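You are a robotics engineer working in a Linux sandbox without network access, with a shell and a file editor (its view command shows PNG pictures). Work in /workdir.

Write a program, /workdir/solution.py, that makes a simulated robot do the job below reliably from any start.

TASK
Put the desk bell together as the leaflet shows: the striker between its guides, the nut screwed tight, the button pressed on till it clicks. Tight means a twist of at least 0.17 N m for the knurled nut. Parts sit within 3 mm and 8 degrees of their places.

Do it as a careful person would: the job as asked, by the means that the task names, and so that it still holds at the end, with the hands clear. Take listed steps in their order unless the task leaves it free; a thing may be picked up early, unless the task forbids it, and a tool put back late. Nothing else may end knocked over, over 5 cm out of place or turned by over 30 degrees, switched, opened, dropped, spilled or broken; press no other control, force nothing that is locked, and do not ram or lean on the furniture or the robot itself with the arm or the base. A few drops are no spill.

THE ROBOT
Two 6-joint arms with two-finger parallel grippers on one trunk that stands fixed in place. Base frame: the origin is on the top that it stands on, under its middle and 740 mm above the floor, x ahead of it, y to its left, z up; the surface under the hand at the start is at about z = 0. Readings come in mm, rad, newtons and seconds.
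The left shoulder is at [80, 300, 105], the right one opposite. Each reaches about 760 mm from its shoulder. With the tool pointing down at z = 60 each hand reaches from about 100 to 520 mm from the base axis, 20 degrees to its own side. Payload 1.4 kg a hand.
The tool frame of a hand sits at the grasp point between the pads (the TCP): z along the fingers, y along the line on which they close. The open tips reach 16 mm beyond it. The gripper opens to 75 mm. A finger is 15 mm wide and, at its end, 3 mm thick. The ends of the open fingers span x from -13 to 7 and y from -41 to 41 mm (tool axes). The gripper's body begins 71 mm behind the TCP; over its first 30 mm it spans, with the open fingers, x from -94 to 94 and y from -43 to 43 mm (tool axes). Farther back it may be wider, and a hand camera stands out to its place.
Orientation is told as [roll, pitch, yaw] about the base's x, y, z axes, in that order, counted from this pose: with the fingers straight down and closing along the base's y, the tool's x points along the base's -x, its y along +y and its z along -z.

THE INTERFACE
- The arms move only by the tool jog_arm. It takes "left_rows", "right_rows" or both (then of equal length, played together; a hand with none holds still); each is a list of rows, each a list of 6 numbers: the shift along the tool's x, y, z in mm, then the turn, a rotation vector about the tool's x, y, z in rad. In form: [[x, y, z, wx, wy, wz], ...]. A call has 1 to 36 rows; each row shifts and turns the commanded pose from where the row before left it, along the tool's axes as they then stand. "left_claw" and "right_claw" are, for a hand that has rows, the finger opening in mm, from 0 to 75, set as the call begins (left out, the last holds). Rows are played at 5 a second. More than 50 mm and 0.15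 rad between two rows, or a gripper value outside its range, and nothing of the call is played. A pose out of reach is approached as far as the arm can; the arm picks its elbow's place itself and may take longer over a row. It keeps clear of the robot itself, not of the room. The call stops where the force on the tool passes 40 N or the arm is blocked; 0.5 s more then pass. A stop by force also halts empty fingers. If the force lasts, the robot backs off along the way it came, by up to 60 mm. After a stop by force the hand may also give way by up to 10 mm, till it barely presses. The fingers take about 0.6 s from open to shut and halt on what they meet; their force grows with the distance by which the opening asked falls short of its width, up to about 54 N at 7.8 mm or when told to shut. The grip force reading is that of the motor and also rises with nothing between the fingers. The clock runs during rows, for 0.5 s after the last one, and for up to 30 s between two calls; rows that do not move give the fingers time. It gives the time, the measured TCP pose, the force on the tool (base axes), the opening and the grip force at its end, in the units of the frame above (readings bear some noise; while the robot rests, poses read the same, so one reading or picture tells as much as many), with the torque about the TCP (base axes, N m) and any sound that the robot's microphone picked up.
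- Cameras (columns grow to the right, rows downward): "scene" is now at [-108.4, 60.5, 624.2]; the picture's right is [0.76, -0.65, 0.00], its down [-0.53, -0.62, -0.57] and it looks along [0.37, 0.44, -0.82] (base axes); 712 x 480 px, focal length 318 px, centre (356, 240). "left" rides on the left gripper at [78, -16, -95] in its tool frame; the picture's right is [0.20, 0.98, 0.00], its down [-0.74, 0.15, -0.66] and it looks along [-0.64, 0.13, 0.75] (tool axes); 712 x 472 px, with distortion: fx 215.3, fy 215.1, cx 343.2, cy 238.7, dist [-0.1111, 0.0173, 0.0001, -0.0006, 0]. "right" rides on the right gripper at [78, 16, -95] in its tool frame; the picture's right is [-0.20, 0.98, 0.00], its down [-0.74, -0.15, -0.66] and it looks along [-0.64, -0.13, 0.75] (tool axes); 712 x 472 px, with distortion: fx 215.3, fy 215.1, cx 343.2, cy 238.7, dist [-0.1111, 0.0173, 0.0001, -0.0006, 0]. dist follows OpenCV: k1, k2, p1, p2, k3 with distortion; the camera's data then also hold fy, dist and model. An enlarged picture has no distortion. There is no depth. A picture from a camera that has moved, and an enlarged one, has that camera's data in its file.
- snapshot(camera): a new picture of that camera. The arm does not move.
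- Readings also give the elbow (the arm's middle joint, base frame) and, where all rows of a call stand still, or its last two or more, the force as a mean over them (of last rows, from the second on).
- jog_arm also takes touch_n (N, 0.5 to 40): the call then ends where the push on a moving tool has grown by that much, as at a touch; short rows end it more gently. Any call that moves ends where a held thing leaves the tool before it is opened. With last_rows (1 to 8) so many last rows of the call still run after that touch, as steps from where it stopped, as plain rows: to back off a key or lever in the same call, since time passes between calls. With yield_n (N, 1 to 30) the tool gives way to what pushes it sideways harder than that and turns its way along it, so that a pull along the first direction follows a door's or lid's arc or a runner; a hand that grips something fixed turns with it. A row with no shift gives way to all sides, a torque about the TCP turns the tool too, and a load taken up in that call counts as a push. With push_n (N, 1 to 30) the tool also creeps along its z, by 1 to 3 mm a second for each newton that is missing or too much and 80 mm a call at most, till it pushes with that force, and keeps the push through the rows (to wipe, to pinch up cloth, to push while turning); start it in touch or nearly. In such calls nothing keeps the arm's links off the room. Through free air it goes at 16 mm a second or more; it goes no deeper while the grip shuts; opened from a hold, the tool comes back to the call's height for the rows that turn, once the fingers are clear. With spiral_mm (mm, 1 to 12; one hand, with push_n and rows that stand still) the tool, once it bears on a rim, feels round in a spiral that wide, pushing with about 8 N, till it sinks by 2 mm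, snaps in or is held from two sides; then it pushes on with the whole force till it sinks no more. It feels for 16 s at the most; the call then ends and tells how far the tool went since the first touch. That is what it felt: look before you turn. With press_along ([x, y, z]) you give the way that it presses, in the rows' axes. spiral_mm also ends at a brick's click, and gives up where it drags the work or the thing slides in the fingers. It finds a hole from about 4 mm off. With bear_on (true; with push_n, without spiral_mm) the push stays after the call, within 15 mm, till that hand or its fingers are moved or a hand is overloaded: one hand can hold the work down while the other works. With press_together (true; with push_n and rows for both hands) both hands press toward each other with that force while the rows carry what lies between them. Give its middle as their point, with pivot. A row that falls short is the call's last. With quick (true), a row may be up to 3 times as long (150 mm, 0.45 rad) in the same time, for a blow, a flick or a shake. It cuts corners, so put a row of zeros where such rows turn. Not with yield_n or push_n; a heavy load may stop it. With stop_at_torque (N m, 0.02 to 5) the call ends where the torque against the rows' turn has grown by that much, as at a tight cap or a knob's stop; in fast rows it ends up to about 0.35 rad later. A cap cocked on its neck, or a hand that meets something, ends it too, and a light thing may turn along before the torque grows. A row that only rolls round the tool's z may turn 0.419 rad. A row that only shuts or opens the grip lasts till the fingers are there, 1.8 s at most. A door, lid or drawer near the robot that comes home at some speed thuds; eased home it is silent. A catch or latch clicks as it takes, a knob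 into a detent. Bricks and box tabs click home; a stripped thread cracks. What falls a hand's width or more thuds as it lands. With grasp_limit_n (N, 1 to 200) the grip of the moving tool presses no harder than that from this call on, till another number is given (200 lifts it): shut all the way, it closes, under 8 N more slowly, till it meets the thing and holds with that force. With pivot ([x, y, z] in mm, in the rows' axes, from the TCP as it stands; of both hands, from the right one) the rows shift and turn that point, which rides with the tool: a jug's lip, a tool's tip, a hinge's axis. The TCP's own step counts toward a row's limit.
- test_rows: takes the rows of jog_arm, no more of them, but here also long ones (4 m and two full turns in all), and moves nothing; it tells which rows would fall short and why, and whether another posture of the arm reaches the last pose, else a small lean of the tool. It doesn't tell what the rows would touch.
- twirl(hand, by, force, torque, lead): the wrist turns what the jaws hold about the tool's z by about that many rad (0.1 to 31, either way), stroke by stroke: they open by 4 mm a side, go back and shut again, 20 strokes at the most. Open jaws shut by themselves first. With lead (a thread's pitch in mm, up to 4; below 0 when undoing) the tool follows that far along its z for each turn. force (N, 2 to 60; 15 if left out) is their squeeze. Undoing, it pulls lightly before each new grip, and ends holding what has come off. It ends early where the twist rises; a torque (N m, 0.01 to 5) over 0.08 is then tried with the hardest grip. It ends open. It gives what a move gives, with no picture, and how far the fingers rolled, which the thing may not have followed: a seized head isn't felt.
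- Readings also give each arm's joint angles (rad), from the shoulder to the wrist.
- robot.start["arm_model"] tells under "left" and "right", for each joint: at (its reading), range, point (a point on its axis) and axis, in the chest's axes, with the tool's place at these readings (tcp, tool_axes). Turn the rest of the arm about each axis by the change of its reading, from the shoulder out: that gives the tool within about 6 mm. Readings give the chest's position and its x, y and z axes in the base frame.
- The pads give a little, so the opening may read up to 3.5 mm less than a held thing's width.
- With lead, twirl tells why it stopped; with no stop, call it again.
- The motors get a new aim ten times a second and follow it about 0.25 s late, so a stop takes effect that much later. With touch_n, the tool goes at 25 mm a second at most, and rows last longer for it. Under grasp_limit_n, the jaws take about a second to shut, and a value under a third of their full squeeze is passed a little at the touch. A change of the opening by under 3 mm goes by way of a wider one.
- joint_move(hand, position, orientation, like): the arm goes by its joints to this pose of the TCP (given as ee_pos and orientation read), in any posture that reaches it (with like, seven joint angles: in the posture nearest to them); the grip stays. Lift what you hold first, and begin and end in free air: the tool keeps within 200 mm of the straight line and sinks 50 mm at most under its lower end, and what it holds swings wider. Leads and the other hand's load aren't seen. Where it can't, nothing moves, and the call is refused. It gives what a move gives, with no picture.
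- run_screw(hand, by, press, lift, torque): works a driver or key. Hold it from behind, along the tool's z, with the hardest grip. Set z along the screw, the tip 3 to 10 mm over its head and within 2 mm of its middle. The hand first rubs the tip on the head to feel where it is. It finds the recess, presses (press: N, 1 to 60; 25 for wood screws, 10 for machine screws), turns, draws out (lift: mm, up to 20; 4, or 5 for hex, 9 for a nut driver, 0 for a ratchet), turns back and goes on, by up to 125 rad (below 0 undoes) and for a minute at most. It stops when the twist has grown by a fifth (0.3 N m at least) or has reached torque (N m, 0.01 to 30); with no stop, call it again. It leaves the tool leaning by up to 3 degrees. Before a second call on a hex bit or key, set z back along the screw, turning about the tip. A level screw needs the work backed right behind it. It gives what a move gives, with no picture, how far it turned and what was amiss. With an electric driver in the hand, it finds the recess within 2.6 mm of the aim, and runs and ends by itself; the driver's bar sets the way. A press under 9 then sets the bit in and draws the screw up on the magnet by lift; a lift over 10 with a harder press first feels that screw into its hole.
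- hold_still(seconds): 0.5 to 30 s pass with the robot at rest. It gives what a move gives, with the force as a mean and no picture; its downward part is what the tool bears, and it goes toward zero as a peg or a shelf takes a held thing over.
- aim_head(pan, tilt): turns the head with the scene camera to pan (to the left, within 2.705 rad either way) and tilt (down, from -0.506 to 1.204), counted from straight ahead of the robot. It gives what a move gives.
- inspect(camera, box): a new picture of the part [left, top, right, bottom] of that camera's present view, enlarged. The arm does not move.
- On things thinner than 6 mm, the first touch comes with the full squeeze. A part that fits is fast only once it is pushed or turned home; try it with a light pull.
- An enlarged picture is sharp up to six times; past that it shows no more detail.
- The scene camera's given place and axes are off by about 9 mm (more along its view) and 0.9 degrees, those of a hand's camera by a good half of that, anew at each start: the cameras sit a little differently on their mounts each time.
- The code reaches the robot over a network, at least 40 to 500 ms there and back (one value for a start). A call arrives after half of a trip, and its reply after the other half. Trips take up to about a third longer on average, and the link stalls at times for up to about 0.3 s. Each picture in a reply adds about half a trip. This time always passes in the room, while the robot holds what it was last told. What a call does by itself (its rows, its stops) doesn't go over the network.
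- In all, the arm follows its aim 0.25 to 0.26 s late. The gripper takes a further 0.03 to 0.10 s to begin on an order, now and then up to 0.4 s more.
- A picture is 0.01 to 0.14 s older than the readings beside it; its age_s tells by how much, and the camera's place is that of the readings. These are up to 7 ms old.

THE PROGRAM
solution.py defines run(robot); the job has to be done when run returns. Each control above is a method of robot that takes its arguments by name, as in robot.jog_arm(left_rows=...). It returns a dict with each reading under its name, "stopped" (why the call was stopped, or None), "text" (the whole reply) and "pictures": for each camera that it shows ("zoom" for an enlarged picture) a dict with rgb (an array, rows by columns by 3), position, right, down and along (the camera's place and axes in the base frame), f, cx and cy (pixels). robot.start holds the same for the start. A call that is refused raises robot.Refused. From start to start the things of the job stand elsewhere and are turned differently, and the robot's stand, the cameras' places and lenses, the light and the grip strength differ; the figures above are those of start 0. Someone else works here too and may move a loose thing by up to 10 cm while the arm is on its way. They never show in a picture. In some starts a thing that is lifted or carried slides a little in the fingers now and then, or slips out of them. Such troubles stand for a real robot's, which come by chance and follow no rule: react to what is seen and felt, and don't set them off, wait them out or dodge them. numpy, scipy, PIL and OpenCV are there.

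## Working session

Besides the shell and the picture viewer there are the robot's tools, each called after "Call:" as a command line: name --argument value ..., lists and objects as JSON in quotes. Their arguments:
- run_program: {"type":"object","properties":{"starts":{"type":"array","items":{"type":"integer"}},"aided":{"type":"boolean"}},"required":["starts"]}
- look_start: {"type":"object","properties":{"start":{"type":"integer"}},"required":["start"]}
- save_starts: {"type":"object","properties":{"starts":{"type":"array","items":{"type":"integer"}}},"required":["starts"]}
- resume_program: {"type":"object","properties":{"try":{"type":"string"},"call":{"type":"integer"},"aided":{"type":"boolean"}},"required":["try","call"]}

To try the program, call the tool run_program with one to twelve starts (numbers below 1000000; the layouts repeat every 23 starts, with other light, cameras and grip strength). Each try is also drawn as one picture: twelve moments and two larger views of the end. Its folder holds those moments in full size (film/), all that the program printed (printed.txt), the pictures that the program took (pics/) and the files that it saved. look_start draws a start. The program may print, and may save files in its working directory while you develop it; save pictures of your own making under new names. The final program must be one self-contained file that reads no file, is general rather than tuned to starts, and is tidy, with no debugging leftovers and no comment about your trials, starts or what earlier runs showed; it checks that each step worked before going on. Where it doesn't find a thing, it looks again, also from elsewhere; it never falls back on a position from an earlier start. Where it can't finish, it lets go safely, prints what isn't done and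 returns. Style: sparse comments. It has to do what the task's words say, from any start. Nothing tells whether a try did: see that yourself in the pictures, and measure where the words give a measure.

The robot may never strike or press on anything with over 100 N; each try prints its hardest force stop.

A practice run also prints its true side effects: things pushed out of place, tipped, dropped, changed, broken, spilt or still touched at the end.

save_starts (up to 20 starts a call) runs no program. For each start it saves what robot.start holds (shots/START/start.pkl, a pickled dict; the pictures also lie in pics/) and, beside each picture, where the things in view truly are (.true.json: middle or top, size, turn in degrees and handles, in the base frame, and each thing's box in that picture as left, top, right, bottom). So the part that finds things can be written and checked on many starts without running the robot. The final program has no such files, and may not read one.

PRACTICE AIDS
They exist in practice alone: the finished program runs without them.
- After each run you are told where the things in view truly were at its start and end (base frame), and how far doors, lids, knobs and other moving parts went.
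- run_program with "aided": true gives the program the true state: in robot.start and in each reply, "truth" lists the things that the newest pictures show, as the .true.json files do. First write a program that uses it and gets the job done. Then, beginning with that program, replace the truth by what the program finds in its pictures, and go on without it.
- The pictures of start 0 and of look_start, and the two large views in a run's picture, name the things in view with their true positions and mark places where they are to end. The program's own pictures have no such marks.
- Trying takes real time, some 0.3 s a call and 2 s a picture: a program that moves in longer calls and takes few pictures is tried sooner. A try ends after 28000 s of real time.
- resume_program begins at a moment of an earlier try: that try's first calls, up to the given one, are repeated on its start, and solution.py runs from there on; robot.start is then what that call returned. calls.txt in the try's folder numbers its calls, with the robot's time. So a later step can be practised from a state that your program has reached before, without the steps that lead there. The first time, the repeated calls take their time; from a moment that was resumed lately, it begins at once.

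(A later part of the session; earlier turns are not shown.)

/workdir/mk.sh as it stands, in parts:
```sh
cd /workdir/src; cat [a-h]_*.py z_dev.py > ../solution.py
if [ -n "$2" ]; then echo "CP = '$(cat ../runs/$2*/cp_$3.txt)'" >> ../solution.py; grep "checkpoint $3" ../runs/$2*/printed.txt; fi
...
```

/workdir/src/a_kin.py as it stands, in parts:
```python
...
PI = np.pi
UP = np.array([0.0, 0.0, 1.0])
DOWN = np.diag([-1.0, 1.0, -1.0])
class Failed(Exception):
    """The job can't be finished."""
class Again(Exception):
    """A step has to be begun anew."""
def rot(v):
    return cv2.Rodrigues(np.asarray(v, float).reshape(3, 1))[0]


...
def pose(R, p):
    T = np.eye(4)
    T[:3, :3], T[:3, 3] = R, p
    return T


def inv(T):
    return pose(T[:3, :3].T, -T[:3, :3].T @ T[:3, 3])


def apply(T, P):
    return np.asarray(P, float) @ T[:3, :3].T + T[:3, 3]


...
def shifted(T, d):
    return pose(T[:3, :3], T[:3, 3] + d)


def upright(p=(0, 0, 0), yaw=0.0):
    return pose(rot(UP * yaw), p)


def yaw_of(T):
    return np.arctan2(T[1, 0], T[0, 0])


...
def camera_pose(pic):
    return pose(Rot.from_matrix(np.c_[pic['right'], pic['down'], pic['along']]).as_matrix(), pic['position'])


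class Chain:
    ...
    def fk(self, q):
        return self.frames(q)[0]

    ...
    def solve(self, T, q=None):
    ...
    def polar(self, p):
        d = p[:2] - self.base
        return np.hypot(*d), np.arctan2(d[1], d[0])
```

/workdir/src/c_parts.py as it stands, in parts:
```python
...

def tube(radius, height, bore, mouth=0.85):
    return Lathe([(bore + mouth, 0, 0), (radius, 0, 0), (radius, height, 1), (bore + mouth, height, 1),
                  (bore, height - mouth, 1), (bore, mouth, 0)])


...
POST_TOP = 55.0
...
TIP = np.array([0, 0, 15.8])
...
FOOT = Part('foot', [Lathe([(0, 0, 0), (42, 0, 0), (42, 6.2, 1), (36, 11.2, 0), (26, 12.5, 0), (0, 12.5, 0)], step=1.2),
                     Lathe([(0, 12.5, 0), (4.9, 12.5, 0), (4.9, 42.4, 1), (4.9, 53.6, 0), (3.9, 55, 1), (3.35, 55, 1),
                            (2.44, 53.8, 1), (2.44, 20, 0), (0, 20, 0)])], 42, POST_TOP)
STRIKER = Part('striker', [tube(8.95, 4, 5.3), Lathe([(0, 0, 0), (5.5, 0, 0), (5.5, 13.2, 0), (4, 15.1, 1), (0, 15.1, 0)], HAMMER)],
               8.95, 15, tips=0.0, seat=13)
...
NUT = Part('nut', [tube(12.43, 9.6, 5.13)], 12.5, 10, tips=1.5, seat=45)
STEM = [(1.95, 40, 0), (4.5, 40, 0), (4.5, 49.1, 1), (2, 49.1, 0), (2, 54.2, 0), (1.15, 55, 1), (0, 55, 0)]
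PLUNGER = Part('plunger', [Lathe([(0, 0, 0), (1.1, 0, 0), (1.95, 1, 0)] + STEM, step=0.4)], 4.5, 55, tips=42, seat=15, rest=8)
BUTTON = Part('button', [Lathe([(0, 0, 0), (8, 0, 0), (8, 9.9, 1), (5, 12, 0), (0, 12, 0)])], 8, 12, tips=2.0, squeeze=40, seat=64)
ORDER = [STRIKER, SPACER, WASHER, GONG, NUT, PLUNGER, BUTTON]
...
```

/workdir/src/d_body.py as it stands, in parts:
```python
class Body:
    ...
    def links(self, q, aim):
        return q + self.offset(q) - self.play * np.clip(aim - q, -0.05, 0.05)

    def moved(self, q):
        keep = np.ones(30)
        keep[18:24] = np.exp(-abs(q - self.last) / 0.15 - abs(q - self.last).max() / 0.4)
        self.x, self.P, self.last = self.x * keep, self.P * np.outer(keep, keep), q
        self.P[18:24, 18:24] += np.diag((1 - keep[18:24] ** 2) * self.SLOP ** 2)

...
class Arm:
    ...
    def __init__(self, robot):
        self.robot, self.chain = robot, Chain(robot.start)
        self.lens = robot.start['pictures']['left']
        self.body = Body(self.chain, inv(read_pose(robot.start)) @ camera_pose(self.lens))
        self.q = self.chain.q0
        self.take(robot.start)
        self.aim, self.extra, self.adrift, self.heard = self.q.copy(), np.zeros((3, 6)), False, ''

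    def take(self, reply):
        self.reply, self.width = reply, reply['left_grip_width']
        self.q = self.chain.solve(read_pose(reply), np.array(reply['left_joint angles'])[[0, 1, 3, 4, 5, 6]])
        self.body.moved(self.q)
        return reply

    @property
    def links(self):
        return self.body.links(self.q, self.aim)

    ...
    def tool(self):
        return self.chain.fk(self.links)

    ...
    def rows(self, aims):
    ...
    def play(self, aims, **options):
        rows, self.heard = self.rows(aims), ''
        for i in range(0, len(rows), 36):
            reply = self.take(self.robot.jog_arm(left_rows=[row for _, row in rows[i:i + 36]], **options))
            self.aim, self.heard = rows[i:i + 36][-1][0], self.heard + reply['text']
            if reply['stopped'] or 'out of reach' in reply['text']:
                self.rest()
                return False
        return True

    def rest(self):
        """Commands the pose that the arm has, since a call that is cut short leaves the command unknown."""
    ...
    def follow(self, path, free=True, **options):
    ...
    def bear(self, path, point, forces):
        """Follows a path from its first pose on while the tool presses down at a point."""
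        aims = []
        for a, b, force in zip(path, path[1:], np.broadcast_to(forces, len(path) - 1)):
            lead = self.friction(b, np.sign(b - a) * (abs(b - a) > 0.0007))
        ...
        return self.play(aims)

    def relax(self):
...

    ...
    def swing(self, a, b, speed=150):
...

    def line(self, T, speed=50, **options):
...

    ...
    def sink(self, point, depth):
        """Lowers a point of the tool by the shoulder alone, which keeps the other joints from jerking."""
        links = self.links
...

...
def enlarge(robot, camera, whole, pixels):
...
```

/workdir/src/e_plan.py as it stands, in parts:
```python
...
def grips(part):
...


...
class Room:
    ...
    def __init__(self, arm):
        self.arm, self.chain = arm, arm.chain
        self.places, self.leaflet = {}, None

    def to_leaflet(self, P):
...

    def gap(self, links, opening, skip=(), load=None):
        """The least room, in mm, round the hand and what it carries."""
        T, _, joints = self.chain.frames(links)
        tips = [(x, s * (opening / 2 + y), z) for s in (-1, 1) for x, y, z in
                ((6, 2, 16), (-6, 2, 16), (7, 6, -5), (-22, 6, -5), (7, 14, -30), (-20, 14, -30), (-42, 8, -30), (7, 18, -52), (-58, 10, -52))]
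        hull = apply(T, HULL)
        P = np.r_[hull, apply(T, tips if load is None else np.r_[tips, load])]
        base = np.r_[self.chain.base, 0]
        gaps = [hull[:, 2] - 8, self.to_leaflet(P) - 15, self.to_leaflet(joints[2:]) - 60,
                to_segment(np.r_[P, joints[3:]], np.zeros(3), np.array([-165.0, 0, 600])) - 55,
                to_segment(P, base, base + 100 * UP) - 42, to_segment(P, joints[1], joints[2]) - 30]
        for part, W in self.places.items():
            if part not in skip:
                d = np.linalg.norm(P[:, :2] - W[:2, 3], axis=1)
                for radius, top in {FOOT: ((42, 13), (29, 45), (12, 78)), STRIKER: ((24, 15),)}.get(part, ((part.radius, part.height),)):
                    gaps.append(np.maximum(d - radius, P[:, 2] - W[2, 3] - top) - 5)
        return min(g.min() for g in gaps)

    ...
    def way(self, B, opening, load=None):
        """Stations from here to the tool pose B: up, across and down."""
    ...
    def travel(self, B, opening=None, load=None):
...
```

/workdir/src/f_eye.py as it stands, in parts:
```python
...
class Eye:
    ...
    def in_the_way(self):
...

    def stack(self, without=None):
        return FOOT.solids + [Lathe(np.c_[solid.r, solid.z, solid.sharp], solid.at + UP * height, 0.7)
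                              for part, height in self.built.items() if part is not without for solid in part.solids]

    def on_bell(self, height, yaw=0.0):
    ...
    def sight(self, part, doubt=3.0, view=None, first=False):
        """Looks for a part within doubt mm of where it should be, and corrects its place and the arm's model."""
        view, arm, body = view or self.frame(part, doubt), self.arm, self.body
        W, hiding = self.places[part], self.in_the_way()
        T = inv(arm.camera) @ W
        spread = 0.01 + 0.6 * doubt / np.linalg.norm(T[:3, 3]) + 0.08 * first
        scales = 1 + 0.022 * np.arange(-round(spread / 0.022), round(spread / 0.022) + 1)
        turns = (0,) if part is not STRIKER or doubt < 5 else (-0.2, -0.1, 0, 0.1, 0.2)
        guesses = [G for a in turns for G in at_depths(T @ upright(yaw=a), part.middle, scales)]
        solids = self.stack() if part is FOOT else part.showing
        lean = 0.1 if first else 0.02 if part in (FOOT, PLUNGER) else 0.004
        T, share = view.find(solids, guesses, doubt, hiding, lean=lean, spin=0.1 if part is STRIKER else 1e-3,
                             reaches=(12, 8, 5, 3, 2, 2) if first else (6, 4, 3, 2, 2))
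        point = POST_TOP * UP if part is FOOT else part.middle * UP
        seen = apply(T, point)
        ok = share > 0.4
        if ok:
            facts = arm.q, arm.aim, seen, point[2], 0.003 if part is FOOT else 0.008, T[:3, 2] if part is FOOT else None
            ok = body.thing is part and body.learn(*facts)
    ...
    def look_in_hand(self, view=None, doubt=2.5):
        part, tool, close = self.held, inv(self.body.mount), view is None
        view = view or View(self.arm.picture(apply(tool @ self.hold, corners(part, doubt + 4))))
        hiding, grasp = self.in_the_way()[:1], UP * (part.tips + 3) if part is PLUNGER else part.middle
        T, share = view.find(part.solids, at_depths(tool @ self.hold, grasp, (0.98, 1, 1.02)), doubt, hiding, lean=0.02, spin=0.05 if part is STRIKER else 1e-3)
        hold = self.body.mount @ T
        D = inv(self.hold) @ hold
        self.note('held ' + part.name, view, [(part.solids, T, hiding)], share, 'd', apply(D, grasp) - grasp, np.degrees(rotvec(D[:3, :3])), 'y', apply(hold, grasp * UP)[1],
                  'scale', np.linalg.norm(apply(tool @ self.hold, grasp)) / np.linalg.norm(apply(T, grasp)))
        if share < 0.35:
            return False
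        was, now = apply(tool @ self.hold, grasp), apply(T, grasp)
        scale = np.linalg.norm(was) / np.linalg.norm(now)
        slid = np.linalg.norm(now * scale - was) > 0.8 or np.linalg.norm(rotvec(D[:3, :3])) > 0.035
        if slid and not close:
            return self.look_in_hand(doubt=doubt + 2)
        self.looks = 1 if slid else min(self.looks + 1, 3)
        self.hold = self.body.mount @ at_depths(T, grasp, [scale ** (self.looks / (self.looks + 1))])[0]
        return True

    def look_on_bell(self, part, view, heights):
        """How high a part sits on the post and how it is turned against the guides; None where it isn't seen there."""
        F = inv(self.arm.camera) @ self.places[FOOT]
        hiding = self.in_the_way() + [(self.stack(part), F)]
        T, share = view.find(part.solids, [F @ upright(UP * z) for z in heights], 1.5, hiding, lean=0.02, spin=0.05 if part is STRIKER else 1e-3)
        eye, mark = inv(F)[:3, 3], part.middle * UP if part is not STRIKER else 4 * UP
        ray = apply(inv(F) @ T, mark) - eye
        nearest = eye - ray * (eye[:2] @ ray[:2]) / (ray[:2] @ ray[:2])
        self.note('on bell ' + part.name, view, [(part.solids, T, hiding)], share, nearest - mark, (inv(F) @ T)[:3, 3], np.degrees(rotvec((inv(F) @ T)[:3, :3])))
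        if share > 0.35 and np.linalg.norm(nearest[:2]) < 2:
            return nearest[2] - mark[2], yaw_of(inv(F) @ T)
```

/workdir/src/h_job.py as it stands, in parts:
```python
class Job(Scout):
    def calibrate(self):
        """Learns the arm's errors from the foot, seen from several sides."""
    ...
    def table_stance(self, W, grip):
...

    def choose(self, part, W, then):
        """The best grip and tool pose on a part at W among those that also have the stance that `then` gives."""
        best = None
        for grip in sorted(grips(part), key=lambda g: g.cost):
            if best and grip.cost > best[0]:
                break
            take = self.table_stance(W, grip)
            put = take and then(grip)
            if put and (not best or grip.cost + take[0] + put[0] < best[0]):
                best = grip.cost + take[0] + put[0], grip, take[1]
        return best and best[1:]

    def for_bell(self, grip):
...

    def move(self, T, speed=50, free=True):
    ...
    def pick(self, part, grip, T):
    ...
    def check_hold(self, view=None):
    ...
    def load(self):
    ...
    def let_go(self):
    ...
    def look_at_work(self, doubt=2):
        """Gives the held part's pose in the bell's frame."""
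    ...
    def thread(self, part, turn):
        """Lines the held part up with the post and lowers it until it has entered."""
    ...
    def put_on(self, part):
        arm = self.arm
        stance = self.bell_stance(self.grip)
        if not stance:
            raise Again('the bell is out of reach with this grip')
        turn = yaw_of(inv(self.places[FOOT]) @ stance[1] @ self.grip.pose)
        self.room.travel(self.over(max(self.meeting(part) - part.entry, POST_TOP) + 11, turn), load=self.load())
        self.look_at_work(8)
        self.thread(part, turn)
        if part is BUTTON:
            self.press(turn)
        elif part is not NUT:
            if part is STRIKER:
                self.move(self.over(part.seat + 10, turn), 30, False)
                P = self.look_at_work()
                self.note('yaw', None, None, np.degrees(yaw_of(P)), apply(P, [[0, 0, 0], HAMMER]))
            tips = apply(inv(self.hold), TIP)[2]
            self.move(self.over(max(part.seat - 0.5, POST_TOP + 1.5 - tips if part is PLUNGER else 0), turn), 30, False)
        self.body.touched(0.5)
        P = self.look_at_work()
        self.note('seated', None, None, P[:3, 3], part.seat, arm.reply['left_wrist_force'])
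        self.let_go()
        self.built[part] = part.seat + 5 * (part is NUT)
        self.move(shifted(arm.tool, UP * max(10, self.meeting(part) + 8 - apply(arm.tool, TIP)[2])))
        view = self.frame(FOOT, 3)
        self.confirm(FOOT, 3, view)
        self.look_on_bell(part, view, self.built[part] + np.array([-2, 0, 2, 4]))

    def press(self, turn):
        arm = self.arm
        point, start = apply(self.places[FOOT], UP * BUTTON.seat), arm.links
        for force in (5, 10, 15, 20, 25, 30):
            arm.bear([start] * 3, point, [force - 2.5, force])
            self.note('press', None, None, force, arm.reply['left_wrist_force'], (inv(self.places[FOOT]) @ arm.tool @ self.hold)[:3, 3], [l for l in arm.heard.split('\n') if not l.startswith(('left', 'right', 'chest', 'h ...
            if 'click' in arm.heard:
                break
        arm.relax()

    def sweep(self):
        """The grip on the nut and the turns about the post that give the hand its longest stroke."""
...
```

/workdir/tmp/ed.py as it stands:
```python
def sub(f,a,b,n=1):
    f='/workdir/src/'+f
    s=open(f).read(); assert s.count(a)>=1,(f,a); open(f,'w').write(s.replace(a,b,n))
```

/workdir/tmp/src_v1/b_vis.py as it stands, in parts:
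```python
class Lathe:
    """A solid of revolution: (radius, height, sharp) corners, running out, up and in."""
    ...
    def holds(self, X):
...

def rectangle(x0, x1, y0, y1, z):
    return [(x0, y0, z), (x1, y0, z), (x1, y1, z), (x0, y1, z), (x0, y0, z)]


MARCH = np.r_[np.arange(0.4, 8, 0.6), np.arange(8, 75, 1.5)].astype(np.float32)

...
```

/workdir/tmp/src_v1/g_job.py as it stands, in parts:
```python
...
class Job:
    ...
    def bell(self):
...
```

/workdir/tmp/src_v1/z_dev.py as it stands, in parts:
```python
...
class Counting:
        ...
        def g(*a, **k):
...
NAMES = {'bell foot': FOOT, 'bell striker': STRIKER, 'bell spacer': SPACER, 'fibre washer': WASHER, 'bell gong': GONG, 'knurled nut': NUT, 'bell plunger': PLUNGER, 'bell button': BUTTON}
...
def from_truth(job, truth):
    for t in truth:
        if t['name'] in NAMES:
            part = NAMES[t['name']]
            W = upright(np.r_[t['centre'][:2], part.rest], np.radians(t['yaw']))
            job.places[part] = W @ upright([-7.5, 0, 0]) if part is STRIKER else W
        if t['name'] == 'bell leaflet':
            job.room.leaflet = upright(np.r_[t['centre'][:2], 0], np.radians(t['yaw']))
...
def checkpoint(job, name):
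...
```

View /workdir/tmp/ov.png

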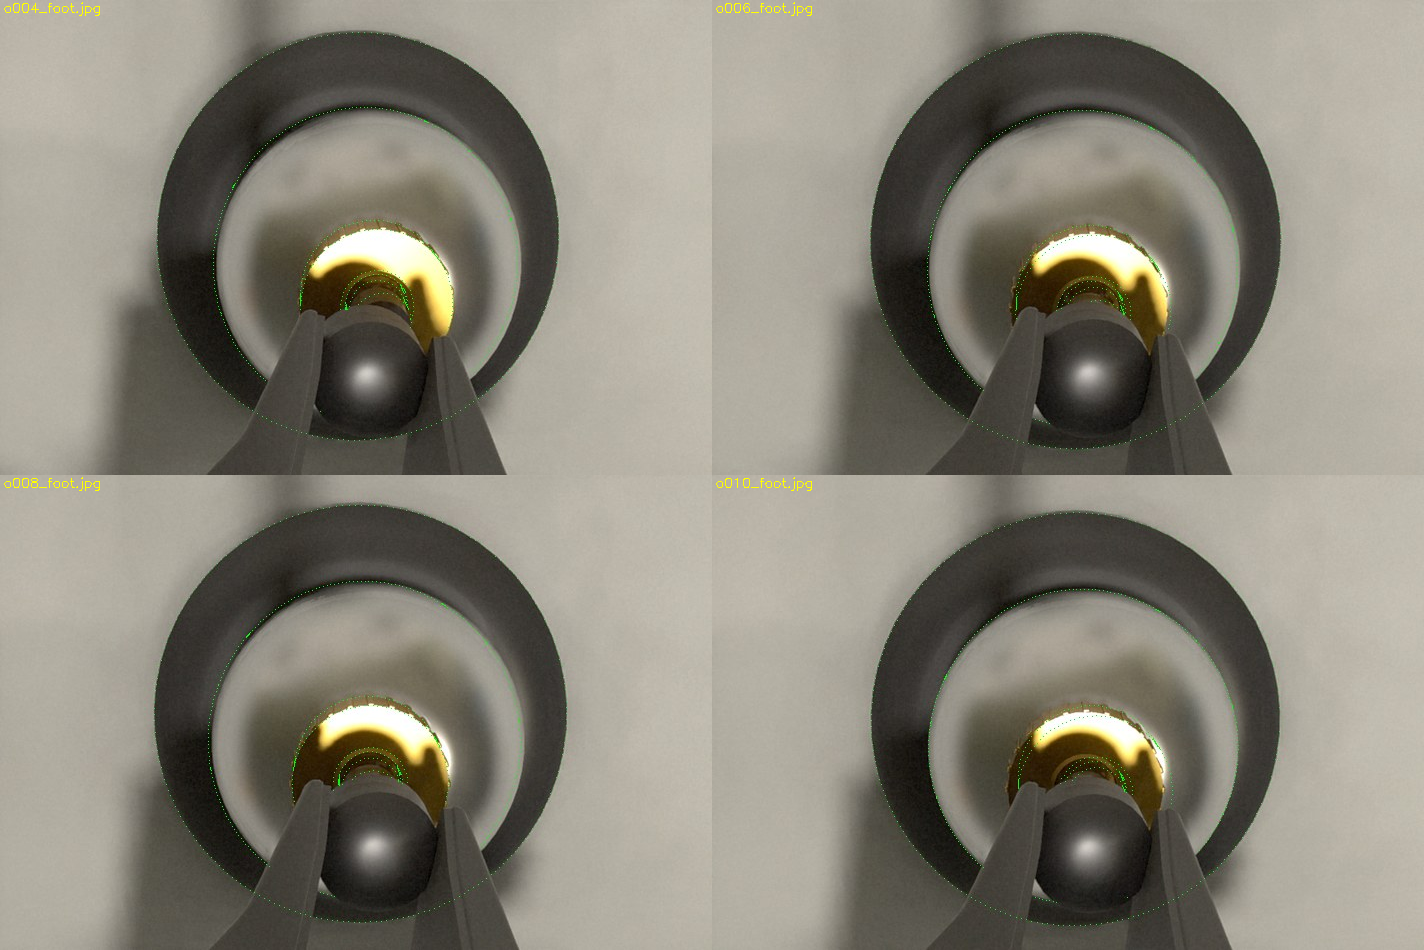

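```bash
cd /workdir && cat exp.py | head -70; python - <<'E'
import sys; sys.path.insert(0,'/workdir/tmp')
from ed import sub
f='c_parts.py'
sub(f,"tips=42, seat=15","tips=42, seat=20")
sub(f,"seat=64","seat=69")
sub('b_vis.py',"np.arange(8, 75, 1.5)]","np.arange(8, 60, 1.5), np.arange(60, 135, 3)]")
f='f_eye.py'
sub(f,"""    def stack(self, without=None):
        return FOOT.solids + [Lathe(np.c_[solid.r, solid.z, solid.sharp], solid.at + UP * height, 0.7)
                              for part, height in self.built.items() if part is not without for solid in part.solids]
""","""    def stack(self, F, without=()):
        return [(part.solids, F @ upright(UP * height)) for part, height in [(FOOT, 0), *self.built.items()] if part not in without]
""")
sub(f,"""        solids = self.stack() if part is FOOT else part.showing
""","""        solids = part.showing
        if part is FOOT:
            hiding += self.stack(T, [FOOT, NUT])
            if NUT in self.built:
                solids = solids + [tube(NUT.radius, 9.6, 5.13, self.built[NUT])]
""")
sub(f,"self.in_the_way() + [(self.stack(part), F)]","self.in_the_way() + self.stack(F, [part])")
sub('c_parts.py',"""def tube(radius, height, bore, mouth=0.85):
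    return Lathe([(bore + mouth, 0, 0), (radius, 0, 0), (radius, height, 1), (bore + mouth, height, 1),
                  (bore, height - mouth, 1), (bore, mouth, 0)])
""","""def tube(radius, height, bore, lift=0.0):
    return Lathe([(bore + 0.85, 0, 0), (radius, 0, 0), (radius, height, 1), (bore + 0.85, height, 1),
                  (bore, height - 0.85, 1), (bore, 0.85, 0)], UP * lift)
""")
E
grep -n "hiding" src/b_vis.py
```

```text
import pickle
def run(robot):
    A=Arm(robot); B=A.chain.base
    shots=[]
    def at(az,r,z,yaw,tilt): return tool([B[0]+r*np.cos(az),B[1]+r*np.sin(az),z],az+yaw,tilt)
    az0=-A.q[0]
    A.goto(at(az0,230,200,0,0.35))
    A.goto(at(1.75,230,200,0,0.35)); A.goto(at(1.75,340,190,0,0.35))
    robot.aim_head(pan=0.55,tilt=0.9)
    p=robot.snapshot(camera='scene')['pictures']['scene']; shots.append(('scene',A.q,A.T,p))
    for X in ([130,150,0],[330,300,0],[430,500,0]):
        u=project(p,X); k=np.linalg.norm(X-p['position'])/p['f']/0.9; W,H=356/k,240/k
        z=robot.inspect(camera='scene',box=[int(u[0]-W),int(u[1]-H),int(u[0]+W),int(u[1]+H)])['pictures']['zoom']
        shots.append(('szoom',A.q,A.T,z))
    for az,yaw,r in ((1.2,1.57,220),(0.5,0,260),(0.5,1.57,220),(-0.3,1.57,220),(-1.0,1.57,190)):
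        T=at(az,r,190,yaw,0.3*(yaw==0)); T[:3,:3]=rot(np.array([np.sin(az),-np.cos(az),0])*0.25)@T[:3,:3]
        A.goto(T,left_claw=0)
        z=robot.inspect(camera='left',box=[0,0,712,472])['pictures']['zoom']
        shots.append(('hand',A.q,A.T,z))
    pickle.dump((A.log,shots),open('log.pkl','wb'))
70:def outline(solids, eye, hiding=()):
71:    """Edge points and their directions as seen from eye; hiding lists (solids, pose in this frame) in the way."""
77:    for group, T in [(solids, np.eye(4))] + list(hiding):
98:    def draw(self, solids, T, hiding=(), margin=2):
100:        P, D = outline(solids, back[:3, 3], [(s, back @ H) for s, H in hiding])
122:    def refine(self, solids, T, lean=0.01, spin=1e-3, hiding=(), reaches=(6, 4, 3, 2, 2)):
126:            P, u, n = self.draw(solids, T, hiding)
158:    def seek(self, solids, guesses, span, hiding=(), best=3, k=3):
165:            P, u, n = self.draw(solids, T, hiding, margin=-R * k)
180:    def find(self, solids, guesses, span, hiding=(), best=3, k=3, **freedom):
181:        tries = self.seek(solids, guesses, span, hiding, best, k) if span else guesses
182:        fits = [self.refine(solids, T, hiding=hiding, **freedom) for T in tries]
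```

```bash
cd /workdir && python - <<'E'
import sys; sys.path.insert(0,'/workdir/tmp')
from ed import sub
sub('b_vis.py',"""def rectangle(""","""class Screen:
    \"\"\"A lifted solid that only hides what lies behind it.\"\"\"

    def __init__(self, solid, lift):
        self.holds = lambda X: solid.holds(X - np.float32(UP * lift))

    def edges(self, eye):
        return np.zeros((2, 0, 3))


def rectangle(""")
f='f_eye.py'
sub(f,"""    def stack(self, F, without=()):
        return [(part.solids, F @ upright(UP * height)) for part, height in [(FOOT, 0), *self.built.items()] if part not in without]
""","""    def stack(self, without=None):
        \"\"\"The bell so far; its loose parts lie off its axis and give no edges.\"\"\"
        solids = list(FOOT.solids)
        for part, height in self.built.items():
            if part is not without:
                solids += [tube(NUT.radius, 9.6, 5.13, height)] if part is NUT else [Screen(s, height) for s in part.solids]
        return solids
""")
sub(f,"""        solids = part.showing
        if part is FOOT:
            hiding += self.stack(T, [FOOT, NUT])
            if NUT in self.built:
                solids = solids + [tube(NUT.radius, 9.6, 5.13, self.built[NUT])]
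""","""        solids = self.stack() if part is FOOT else part.showing
""")
sub(f,"self.in_the_way() + self.stack(F, [part])","self.in_the_way() + [(self.stack(part), F)]")
sub(f,"""        hiding, grasp = self.in_the_way()[:1], UP * (part.tips + 3) if part is PLUNGER else part.middle
""","""        hiding, grasp = self.in_the_way()[:1], UP * (part.tips + 3) if part is PLUNGER else part.middle
        if FOOT in self.places:
            hiding.append((self.stack(), inv(self.arm.camera) @ self.places[FOOT]))
""")
f='h_job.py'
sub(f,"""    def choose(self, part, W, then):
        \"\"\"The best grip and tool pose on a part at W among those that also have the stance that `then` gives.\"\"\"
        best = None
        for grip in sorted(grips(part), key=lambda g: g.cost):
            if best and grip.cost > best[0]:
                break
            take = self.table_stance(W, grip)
            put = take and then(grip)
            if put and (not best or grip.cost + take[0] + put[0] < best[0]):
                best = grip.cost + take[0] + put[0], grip, take[1]
        return best and best[1:]
""","""    def choose(self, options, then):
        \"\"\"The best grip and tool pose on a standing part among those that also have the stance that `then` gives.\"\"\"
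        best = None
        for grip in sorted(options, key=lambda g: g.cost):
            if best and grip.cost > best[0]:
                break
            put = then(grip)
            take = put and self.table_stance(self.places[grip.part], grip)
            if take and (not best or grip.cost + take[0] + put[0] < best[0]):
                best = grip.cost + take[0] + put[0], grip, take[1]
        return best and best[1:]

    def free_spots(self, part):
        \"\"\"Places on the table that are clear of everything, those best for the arm first.\"\"\"
        others = np.array([W[:2, 3] for other, W in self.places.items() if other is not part])
        sizes = np.array([other.radius for other in self.places if other is not part])
        spots = [np.r_[self.chain.base + r * np.array([np.cos(a), np.sin(a)]), 0] for r in range(170, 400, 30) for a in np.arange(-1.0, 1.0, 0.1)]
        room = [min((np.linalg.norm(others - p[:2], axis=1) - sizes).min(), self.room.to_leaflet(p[None])[0] - 60, self.room.to_board(p)) for p in spots]
        costs = [abs(self.chain.polar(p)[0] - 270) + 3 * max(90 - gap, 0) for p, gap in zip(spots, room)]
        return [spots[i] for i in np.argsort(costs) if room[i] > 45]

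    def halts(self, part):
        \"\"\"Poses on the table from which a part could be taken to the bell.\"\"\"
        wanted = list(itertools.islice((g for g in sorted(grips(part), key=lambda g: g.cost) if self.for_bell(g)), 4))
        for spot in self.free_spots(part)[:6]:
            options = []
            for yaw in np.arange(18) * PI / 9 if part is STRIKER else [0]:
                S = upright(spot, yaw)
                options += [(g.cost + stance[0], yaw) for g in wanted for stance in [self.table_stance(S, g)] if stance]
            for yaw in dict.fromkeys(yaw for _, yaw in sorted(options)):
                yield upright(spot, yaw)

    def ferry(self, part):
        \"\"\"Moves a part that no grip can take straight to the bell.\"\"\"
        options = [g for g in grips(part) if g.tilt <= 0.5 and self.table_stance(self.places[part], g)]
        for S in self.halts(part):
            plan = self.choose(options, lambda g: self.table_stance(S, g))
            if plan:
                self.pick(part, *plan)
                return self.set_down(S)
        raise Failed(f'the {part.name} is out of reach')

    def set_down(self, S):
        part, stance = self.held, self.table_stance(S, self.grip)
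        S = stance[1] @ self.grip.pose
        self.room.travel(shifted(S, 25 * UP) @ inv(self.hold), load=self.load())
        self.check_hold()
        self.move(shifted(S, 4 * UP) @ inv(self.hold), 30)
        low = min(apply(self.arm.tool, np.r_[self.load(), [TIP]])[:, 2])
        self.arm.sink(self.hold[:3, 3], low + 1.5)
        W = self.arm.tool @ self.hold
        self.let_go()
        self.places[part] = upright(W[:3, 3] * [1, 1, 0], yaw_of(W))
        self.move(shifted(self.arm.tool, UP * (part.height + 12)))
""")
sub(f,"""        if part is BUTTON:
            self.press(turn)
""","""        if part is BUTTON:
            self.press()
""")
sub(f,"""    def press(self, turn):
        arm = self.arm
        point, start = apply(self.places[FOOT], UP * BUTTON.seat), arm.links
        for force in (5, 10, 15, 20, 25, 30):
            arm.bear([start] * 3, point, [force - 2.5, force])
            self.note('press', None, None, force, arm.reply['left_wrist_force'], (inv(self.places[FOOT]) @ arm.tool @ self.hold)[:3, 3], [l for l in arm.heard.split('\\n') if not l.startswith(('left', 'right', 'chest', 'head', 'time'))])
            if 'click' in arm.heard:
                break
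        arm.relax()
""","""    def press(self):
        arm = self.arm
        point, start = apply(self.places[FOOT], UP * BUTTON.seat), arm.links
        for force in (6, 11, 16, 20):
            if arm.clicked:
                break
            arm.bear([start] * 3, point, [force - 2.5, force])
            self.note('press', None, None, force, arm.reply['left_wrist_force'], (inv(self.places[FOOT]) @ arm.tool @ self.hold)[:3, 3], arm.clicked)
        arm.relax()
""")
sub(f,"""        self.look_at_work(8)
        self.thread(part, turn)
""","""        self.look_at_work(8)
        arm.clicked = False
        self.thread(part, turn)
""")
sub(f,"max(part.seat - 0.5, POST_TOP + 1.5 - tips if part is PLUNGER else 0)","max(part.seat - 0.5, POST_TOP + 2 - tips if part is PLUNGER else 0)")
sub(f,"""        self.let_go()
        self.built[part] =""","""        if P[2, 3] > part.seat + 11 or np.linalg.norm(apply(P, UP * part.entry)[:2]) > 5:
            raise Again(f'the {part.name} did not go down')
        self.let_go()
        self.built[part] =""")
open('/workdir/src/h_job.py','a').write('''
    def fit(self, part):
        if FOOT not in self.places:
            self.locate(FOOT)
        if not self.held:
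            if part not in self.places:
                self.locate(part)
            plan = self.choose(grips(part), self.for_bell)
            if not plan:
                self.ferry(part)
                raise Again(f'the {part.name} has to be gripped anew')
            self.pick(part, *plan)
        self.put_on(part)

    def back_off(self):
        arm = self.arm
        if self.held and arm.width < self.grip.width - 4:
            self.note('lost', None, None, self.held.name, arm.width, arm.tool[:3, 3])
            self.held = None
        arm.rest()
        low = apply(arm.tool, np.r_[self.load(), [TIP]] if self.held else [TIP])[:, 2].min()
        if low < 85:
            arm.line(shifted(arm.tool, UP * min(85 - low, 45)))

    def persist(self, step, *args):
        for _ in range(6):
            try:
                return step(*args)
            except Again as why:
                reason = why
                self.note('AGAIN', None, None, why)
                self.back_off()
        raise Failed(reason)
''')
f='d_body.py'
sub(f,"self.aim, self.extra, self.adrift, self.heard = self.q.copy(), np.zeros((3, 6)), False, ''","self.aim, self.extra, self.adrift = self.q.copy(), np.zeros((3, 6)), False")
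sub(f,"self.q = self.chain.q0\n","self.q, self.clicked = self.chain.q0, False\n")
sub(f,"""        self.body.moved(self.q)
""","""        self.body.moved(self.q)
        self.clicked |= bool(re.search('snap|click', reply.get('heard') or ''))
        if reply.get('heard') or reply.get('stopped'): print('      SOUND/STOP', reply['time'], reply.get('heard'), reply.get('stopped'))
""")
sub(f,"""        rows, self.heard = self.rows(aims), ''
""","""        rows = self.rows(aims)
""")
sub(f,"self.aim, self.heard = rows[i:i + 36][-1][0], self.heard + reply['text']","self.aim = rows[i:i + 36][-1][0]")
f='e_plan.py'
sub(f,"self.places, self.leaflet = {}, None","self.places, self.leaflet, self.board = {}, None, None")
sub(f,"""    def gap(self""","""    def to_board(self, p):
        return 1e3 if self.board is None else (abs(apply(inv(self.board), p)[:2]) - [75, 30]).max()

    def gap(self""")
sub('z_dev.py',"""        if t['name'] == 'bell leaflet':""","""        if t['name'] == 'bell parts board':
            job.room.board = upright(np.r_[t['centre'][:2], 0], np.radians(t['yaw']))
        if t['name'] == 'bell leaflet':""")
E
cat > src/g_scout.py <<'E'


class Scout(Eye):
    def station(self, azimuth, radius, yaw=0.0, height=200):
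        """True joint angles with the hand high, leaning outward."""
        out = np.array([np.cos(azimuth), np.sin(azimuth), 0])
        R = rot(0.3 * np.cross(out, UP)) @ rot(UP * (azimuth + yaw)) @ DOWN
        return self.chain.solve(pose(R, np.r_[self.chain.base, height] + radius * out))

    def park(self):
        """Takes the arm out of the head camera's way."""
        azimuth = -self.arm.links[0]
        stations = [self.arm.links, self.station(azimuth, 230), self.station(1.75, 230), self.station(1.75, 340)]
        if not self.arm.follow([q for a, b in zip(stations, stations[1:]) for q in self.arm.swing(a, b, 220)]):
            raise Again('the arm was stopped on its way')

    def head_views(self):
        self.robot.aim_head(pan=0.55, tilt=0.9)
        whole = self.robot.snapshot(camera='scene')['pictures']['scene']
        C = camera_pose(whole)
        yield whole
        ground = upright(C[:3, 3] * [1, 1, 0], 0.6)
        for x, y in ((270, -130), (270, 130), (500, -160), (500, 160), (760, -180), (760, 180)):
            X = apply(inv(C) @ ground, [(x + a, y + b, z) for a in (-140, 140) for b in (-180, 180) for z in (0, 40)])
            yield enlarge(self.robot, 'scene', whole, [whole['cx'], whole['cy']] + whole['f'] * X[:, :2] / X[:, 2:])
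E
cat > src/t6.py <<'E'
def look_truth(job):
    T = {t['name']: t for t in job.robot.snapshot(camera='scene')['truth']}
    T.update({t['name']: t for t in job.robot.snapshot(camera='left')['truth']})
    return T
def _locate(self, part):
    T = look_truth(self)
    name = [n for n in NAMES if NAMES[n] is part][0]
    for az in (0.3, -0.6, -1.5, None):
        if name in T: break
        self.room.travel(self.chain.fk(self.station(az, 230, 1.57) if az else self.station(1.75, 300)), load=self.load() if self.held else None)
        T = look_truth(self)
    print('LOCATE', T.get(name))
    if name not in T or T[name]['tilt'] > 5 or abs(T[name]['foot_top_z'][0] - part.rest) > 1.5:
        raise Failed('lies badly')
    from_truth(self, [T[name]])
Job.locate = _locate
def run(robot):
    job = Job(Counting(robot))
    shots, T = [], {t['name']: t for t in robot.start['truth']}
    job.park()
    shots += [('scene', p, camera_pose(p)) for p in job.head_views()]
    T.update(look_truth(job))
    from_truth(job, T.values())
    job.arm.follow(job.arm.swing(job.arm.links, job.station(1.75, 230)))
    job.calibrate()
    for az in (0.6, -0.4, -1.3):
        job.room.travel(job.chain.fk(job.station(az, 230, 1.57)), 0)
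        r = job.robot.inspect(camera='left', box=[0, 0, 712, 472])
        shots.append(('hand', r['pictures']['zoom'], job.arm.camera, job.body.mount))
        T.update({t['name']: t for t in r['truth']})
    pickle.dump((shots, T), open('survey.pkl', 'wb'))
    foot = job.places[FOOT]
    from_truth(job, T.values())
    print('foot est', foot[:3, 3], np.degrees(yaw_of(foot)), 'true', T['bell foot'])
    job.places[FOOT] = foot
    try:
        for part in ORDER:
            checkpoint(job, 'before' + part.name)
            job.persist(job.fit, part)
            if part is NUT:
                checkpoint(job, 'loose')
                job.persist(job.screw)
        print('DONE')
    except Failed as why:
        print('FAILED', why)
    print([(n, t['centre'], t['yaw'], t['tilt']) for n, t in look_truth(job).items()])
E
sh mk.sh t6.py
```

```text
(no output)
```

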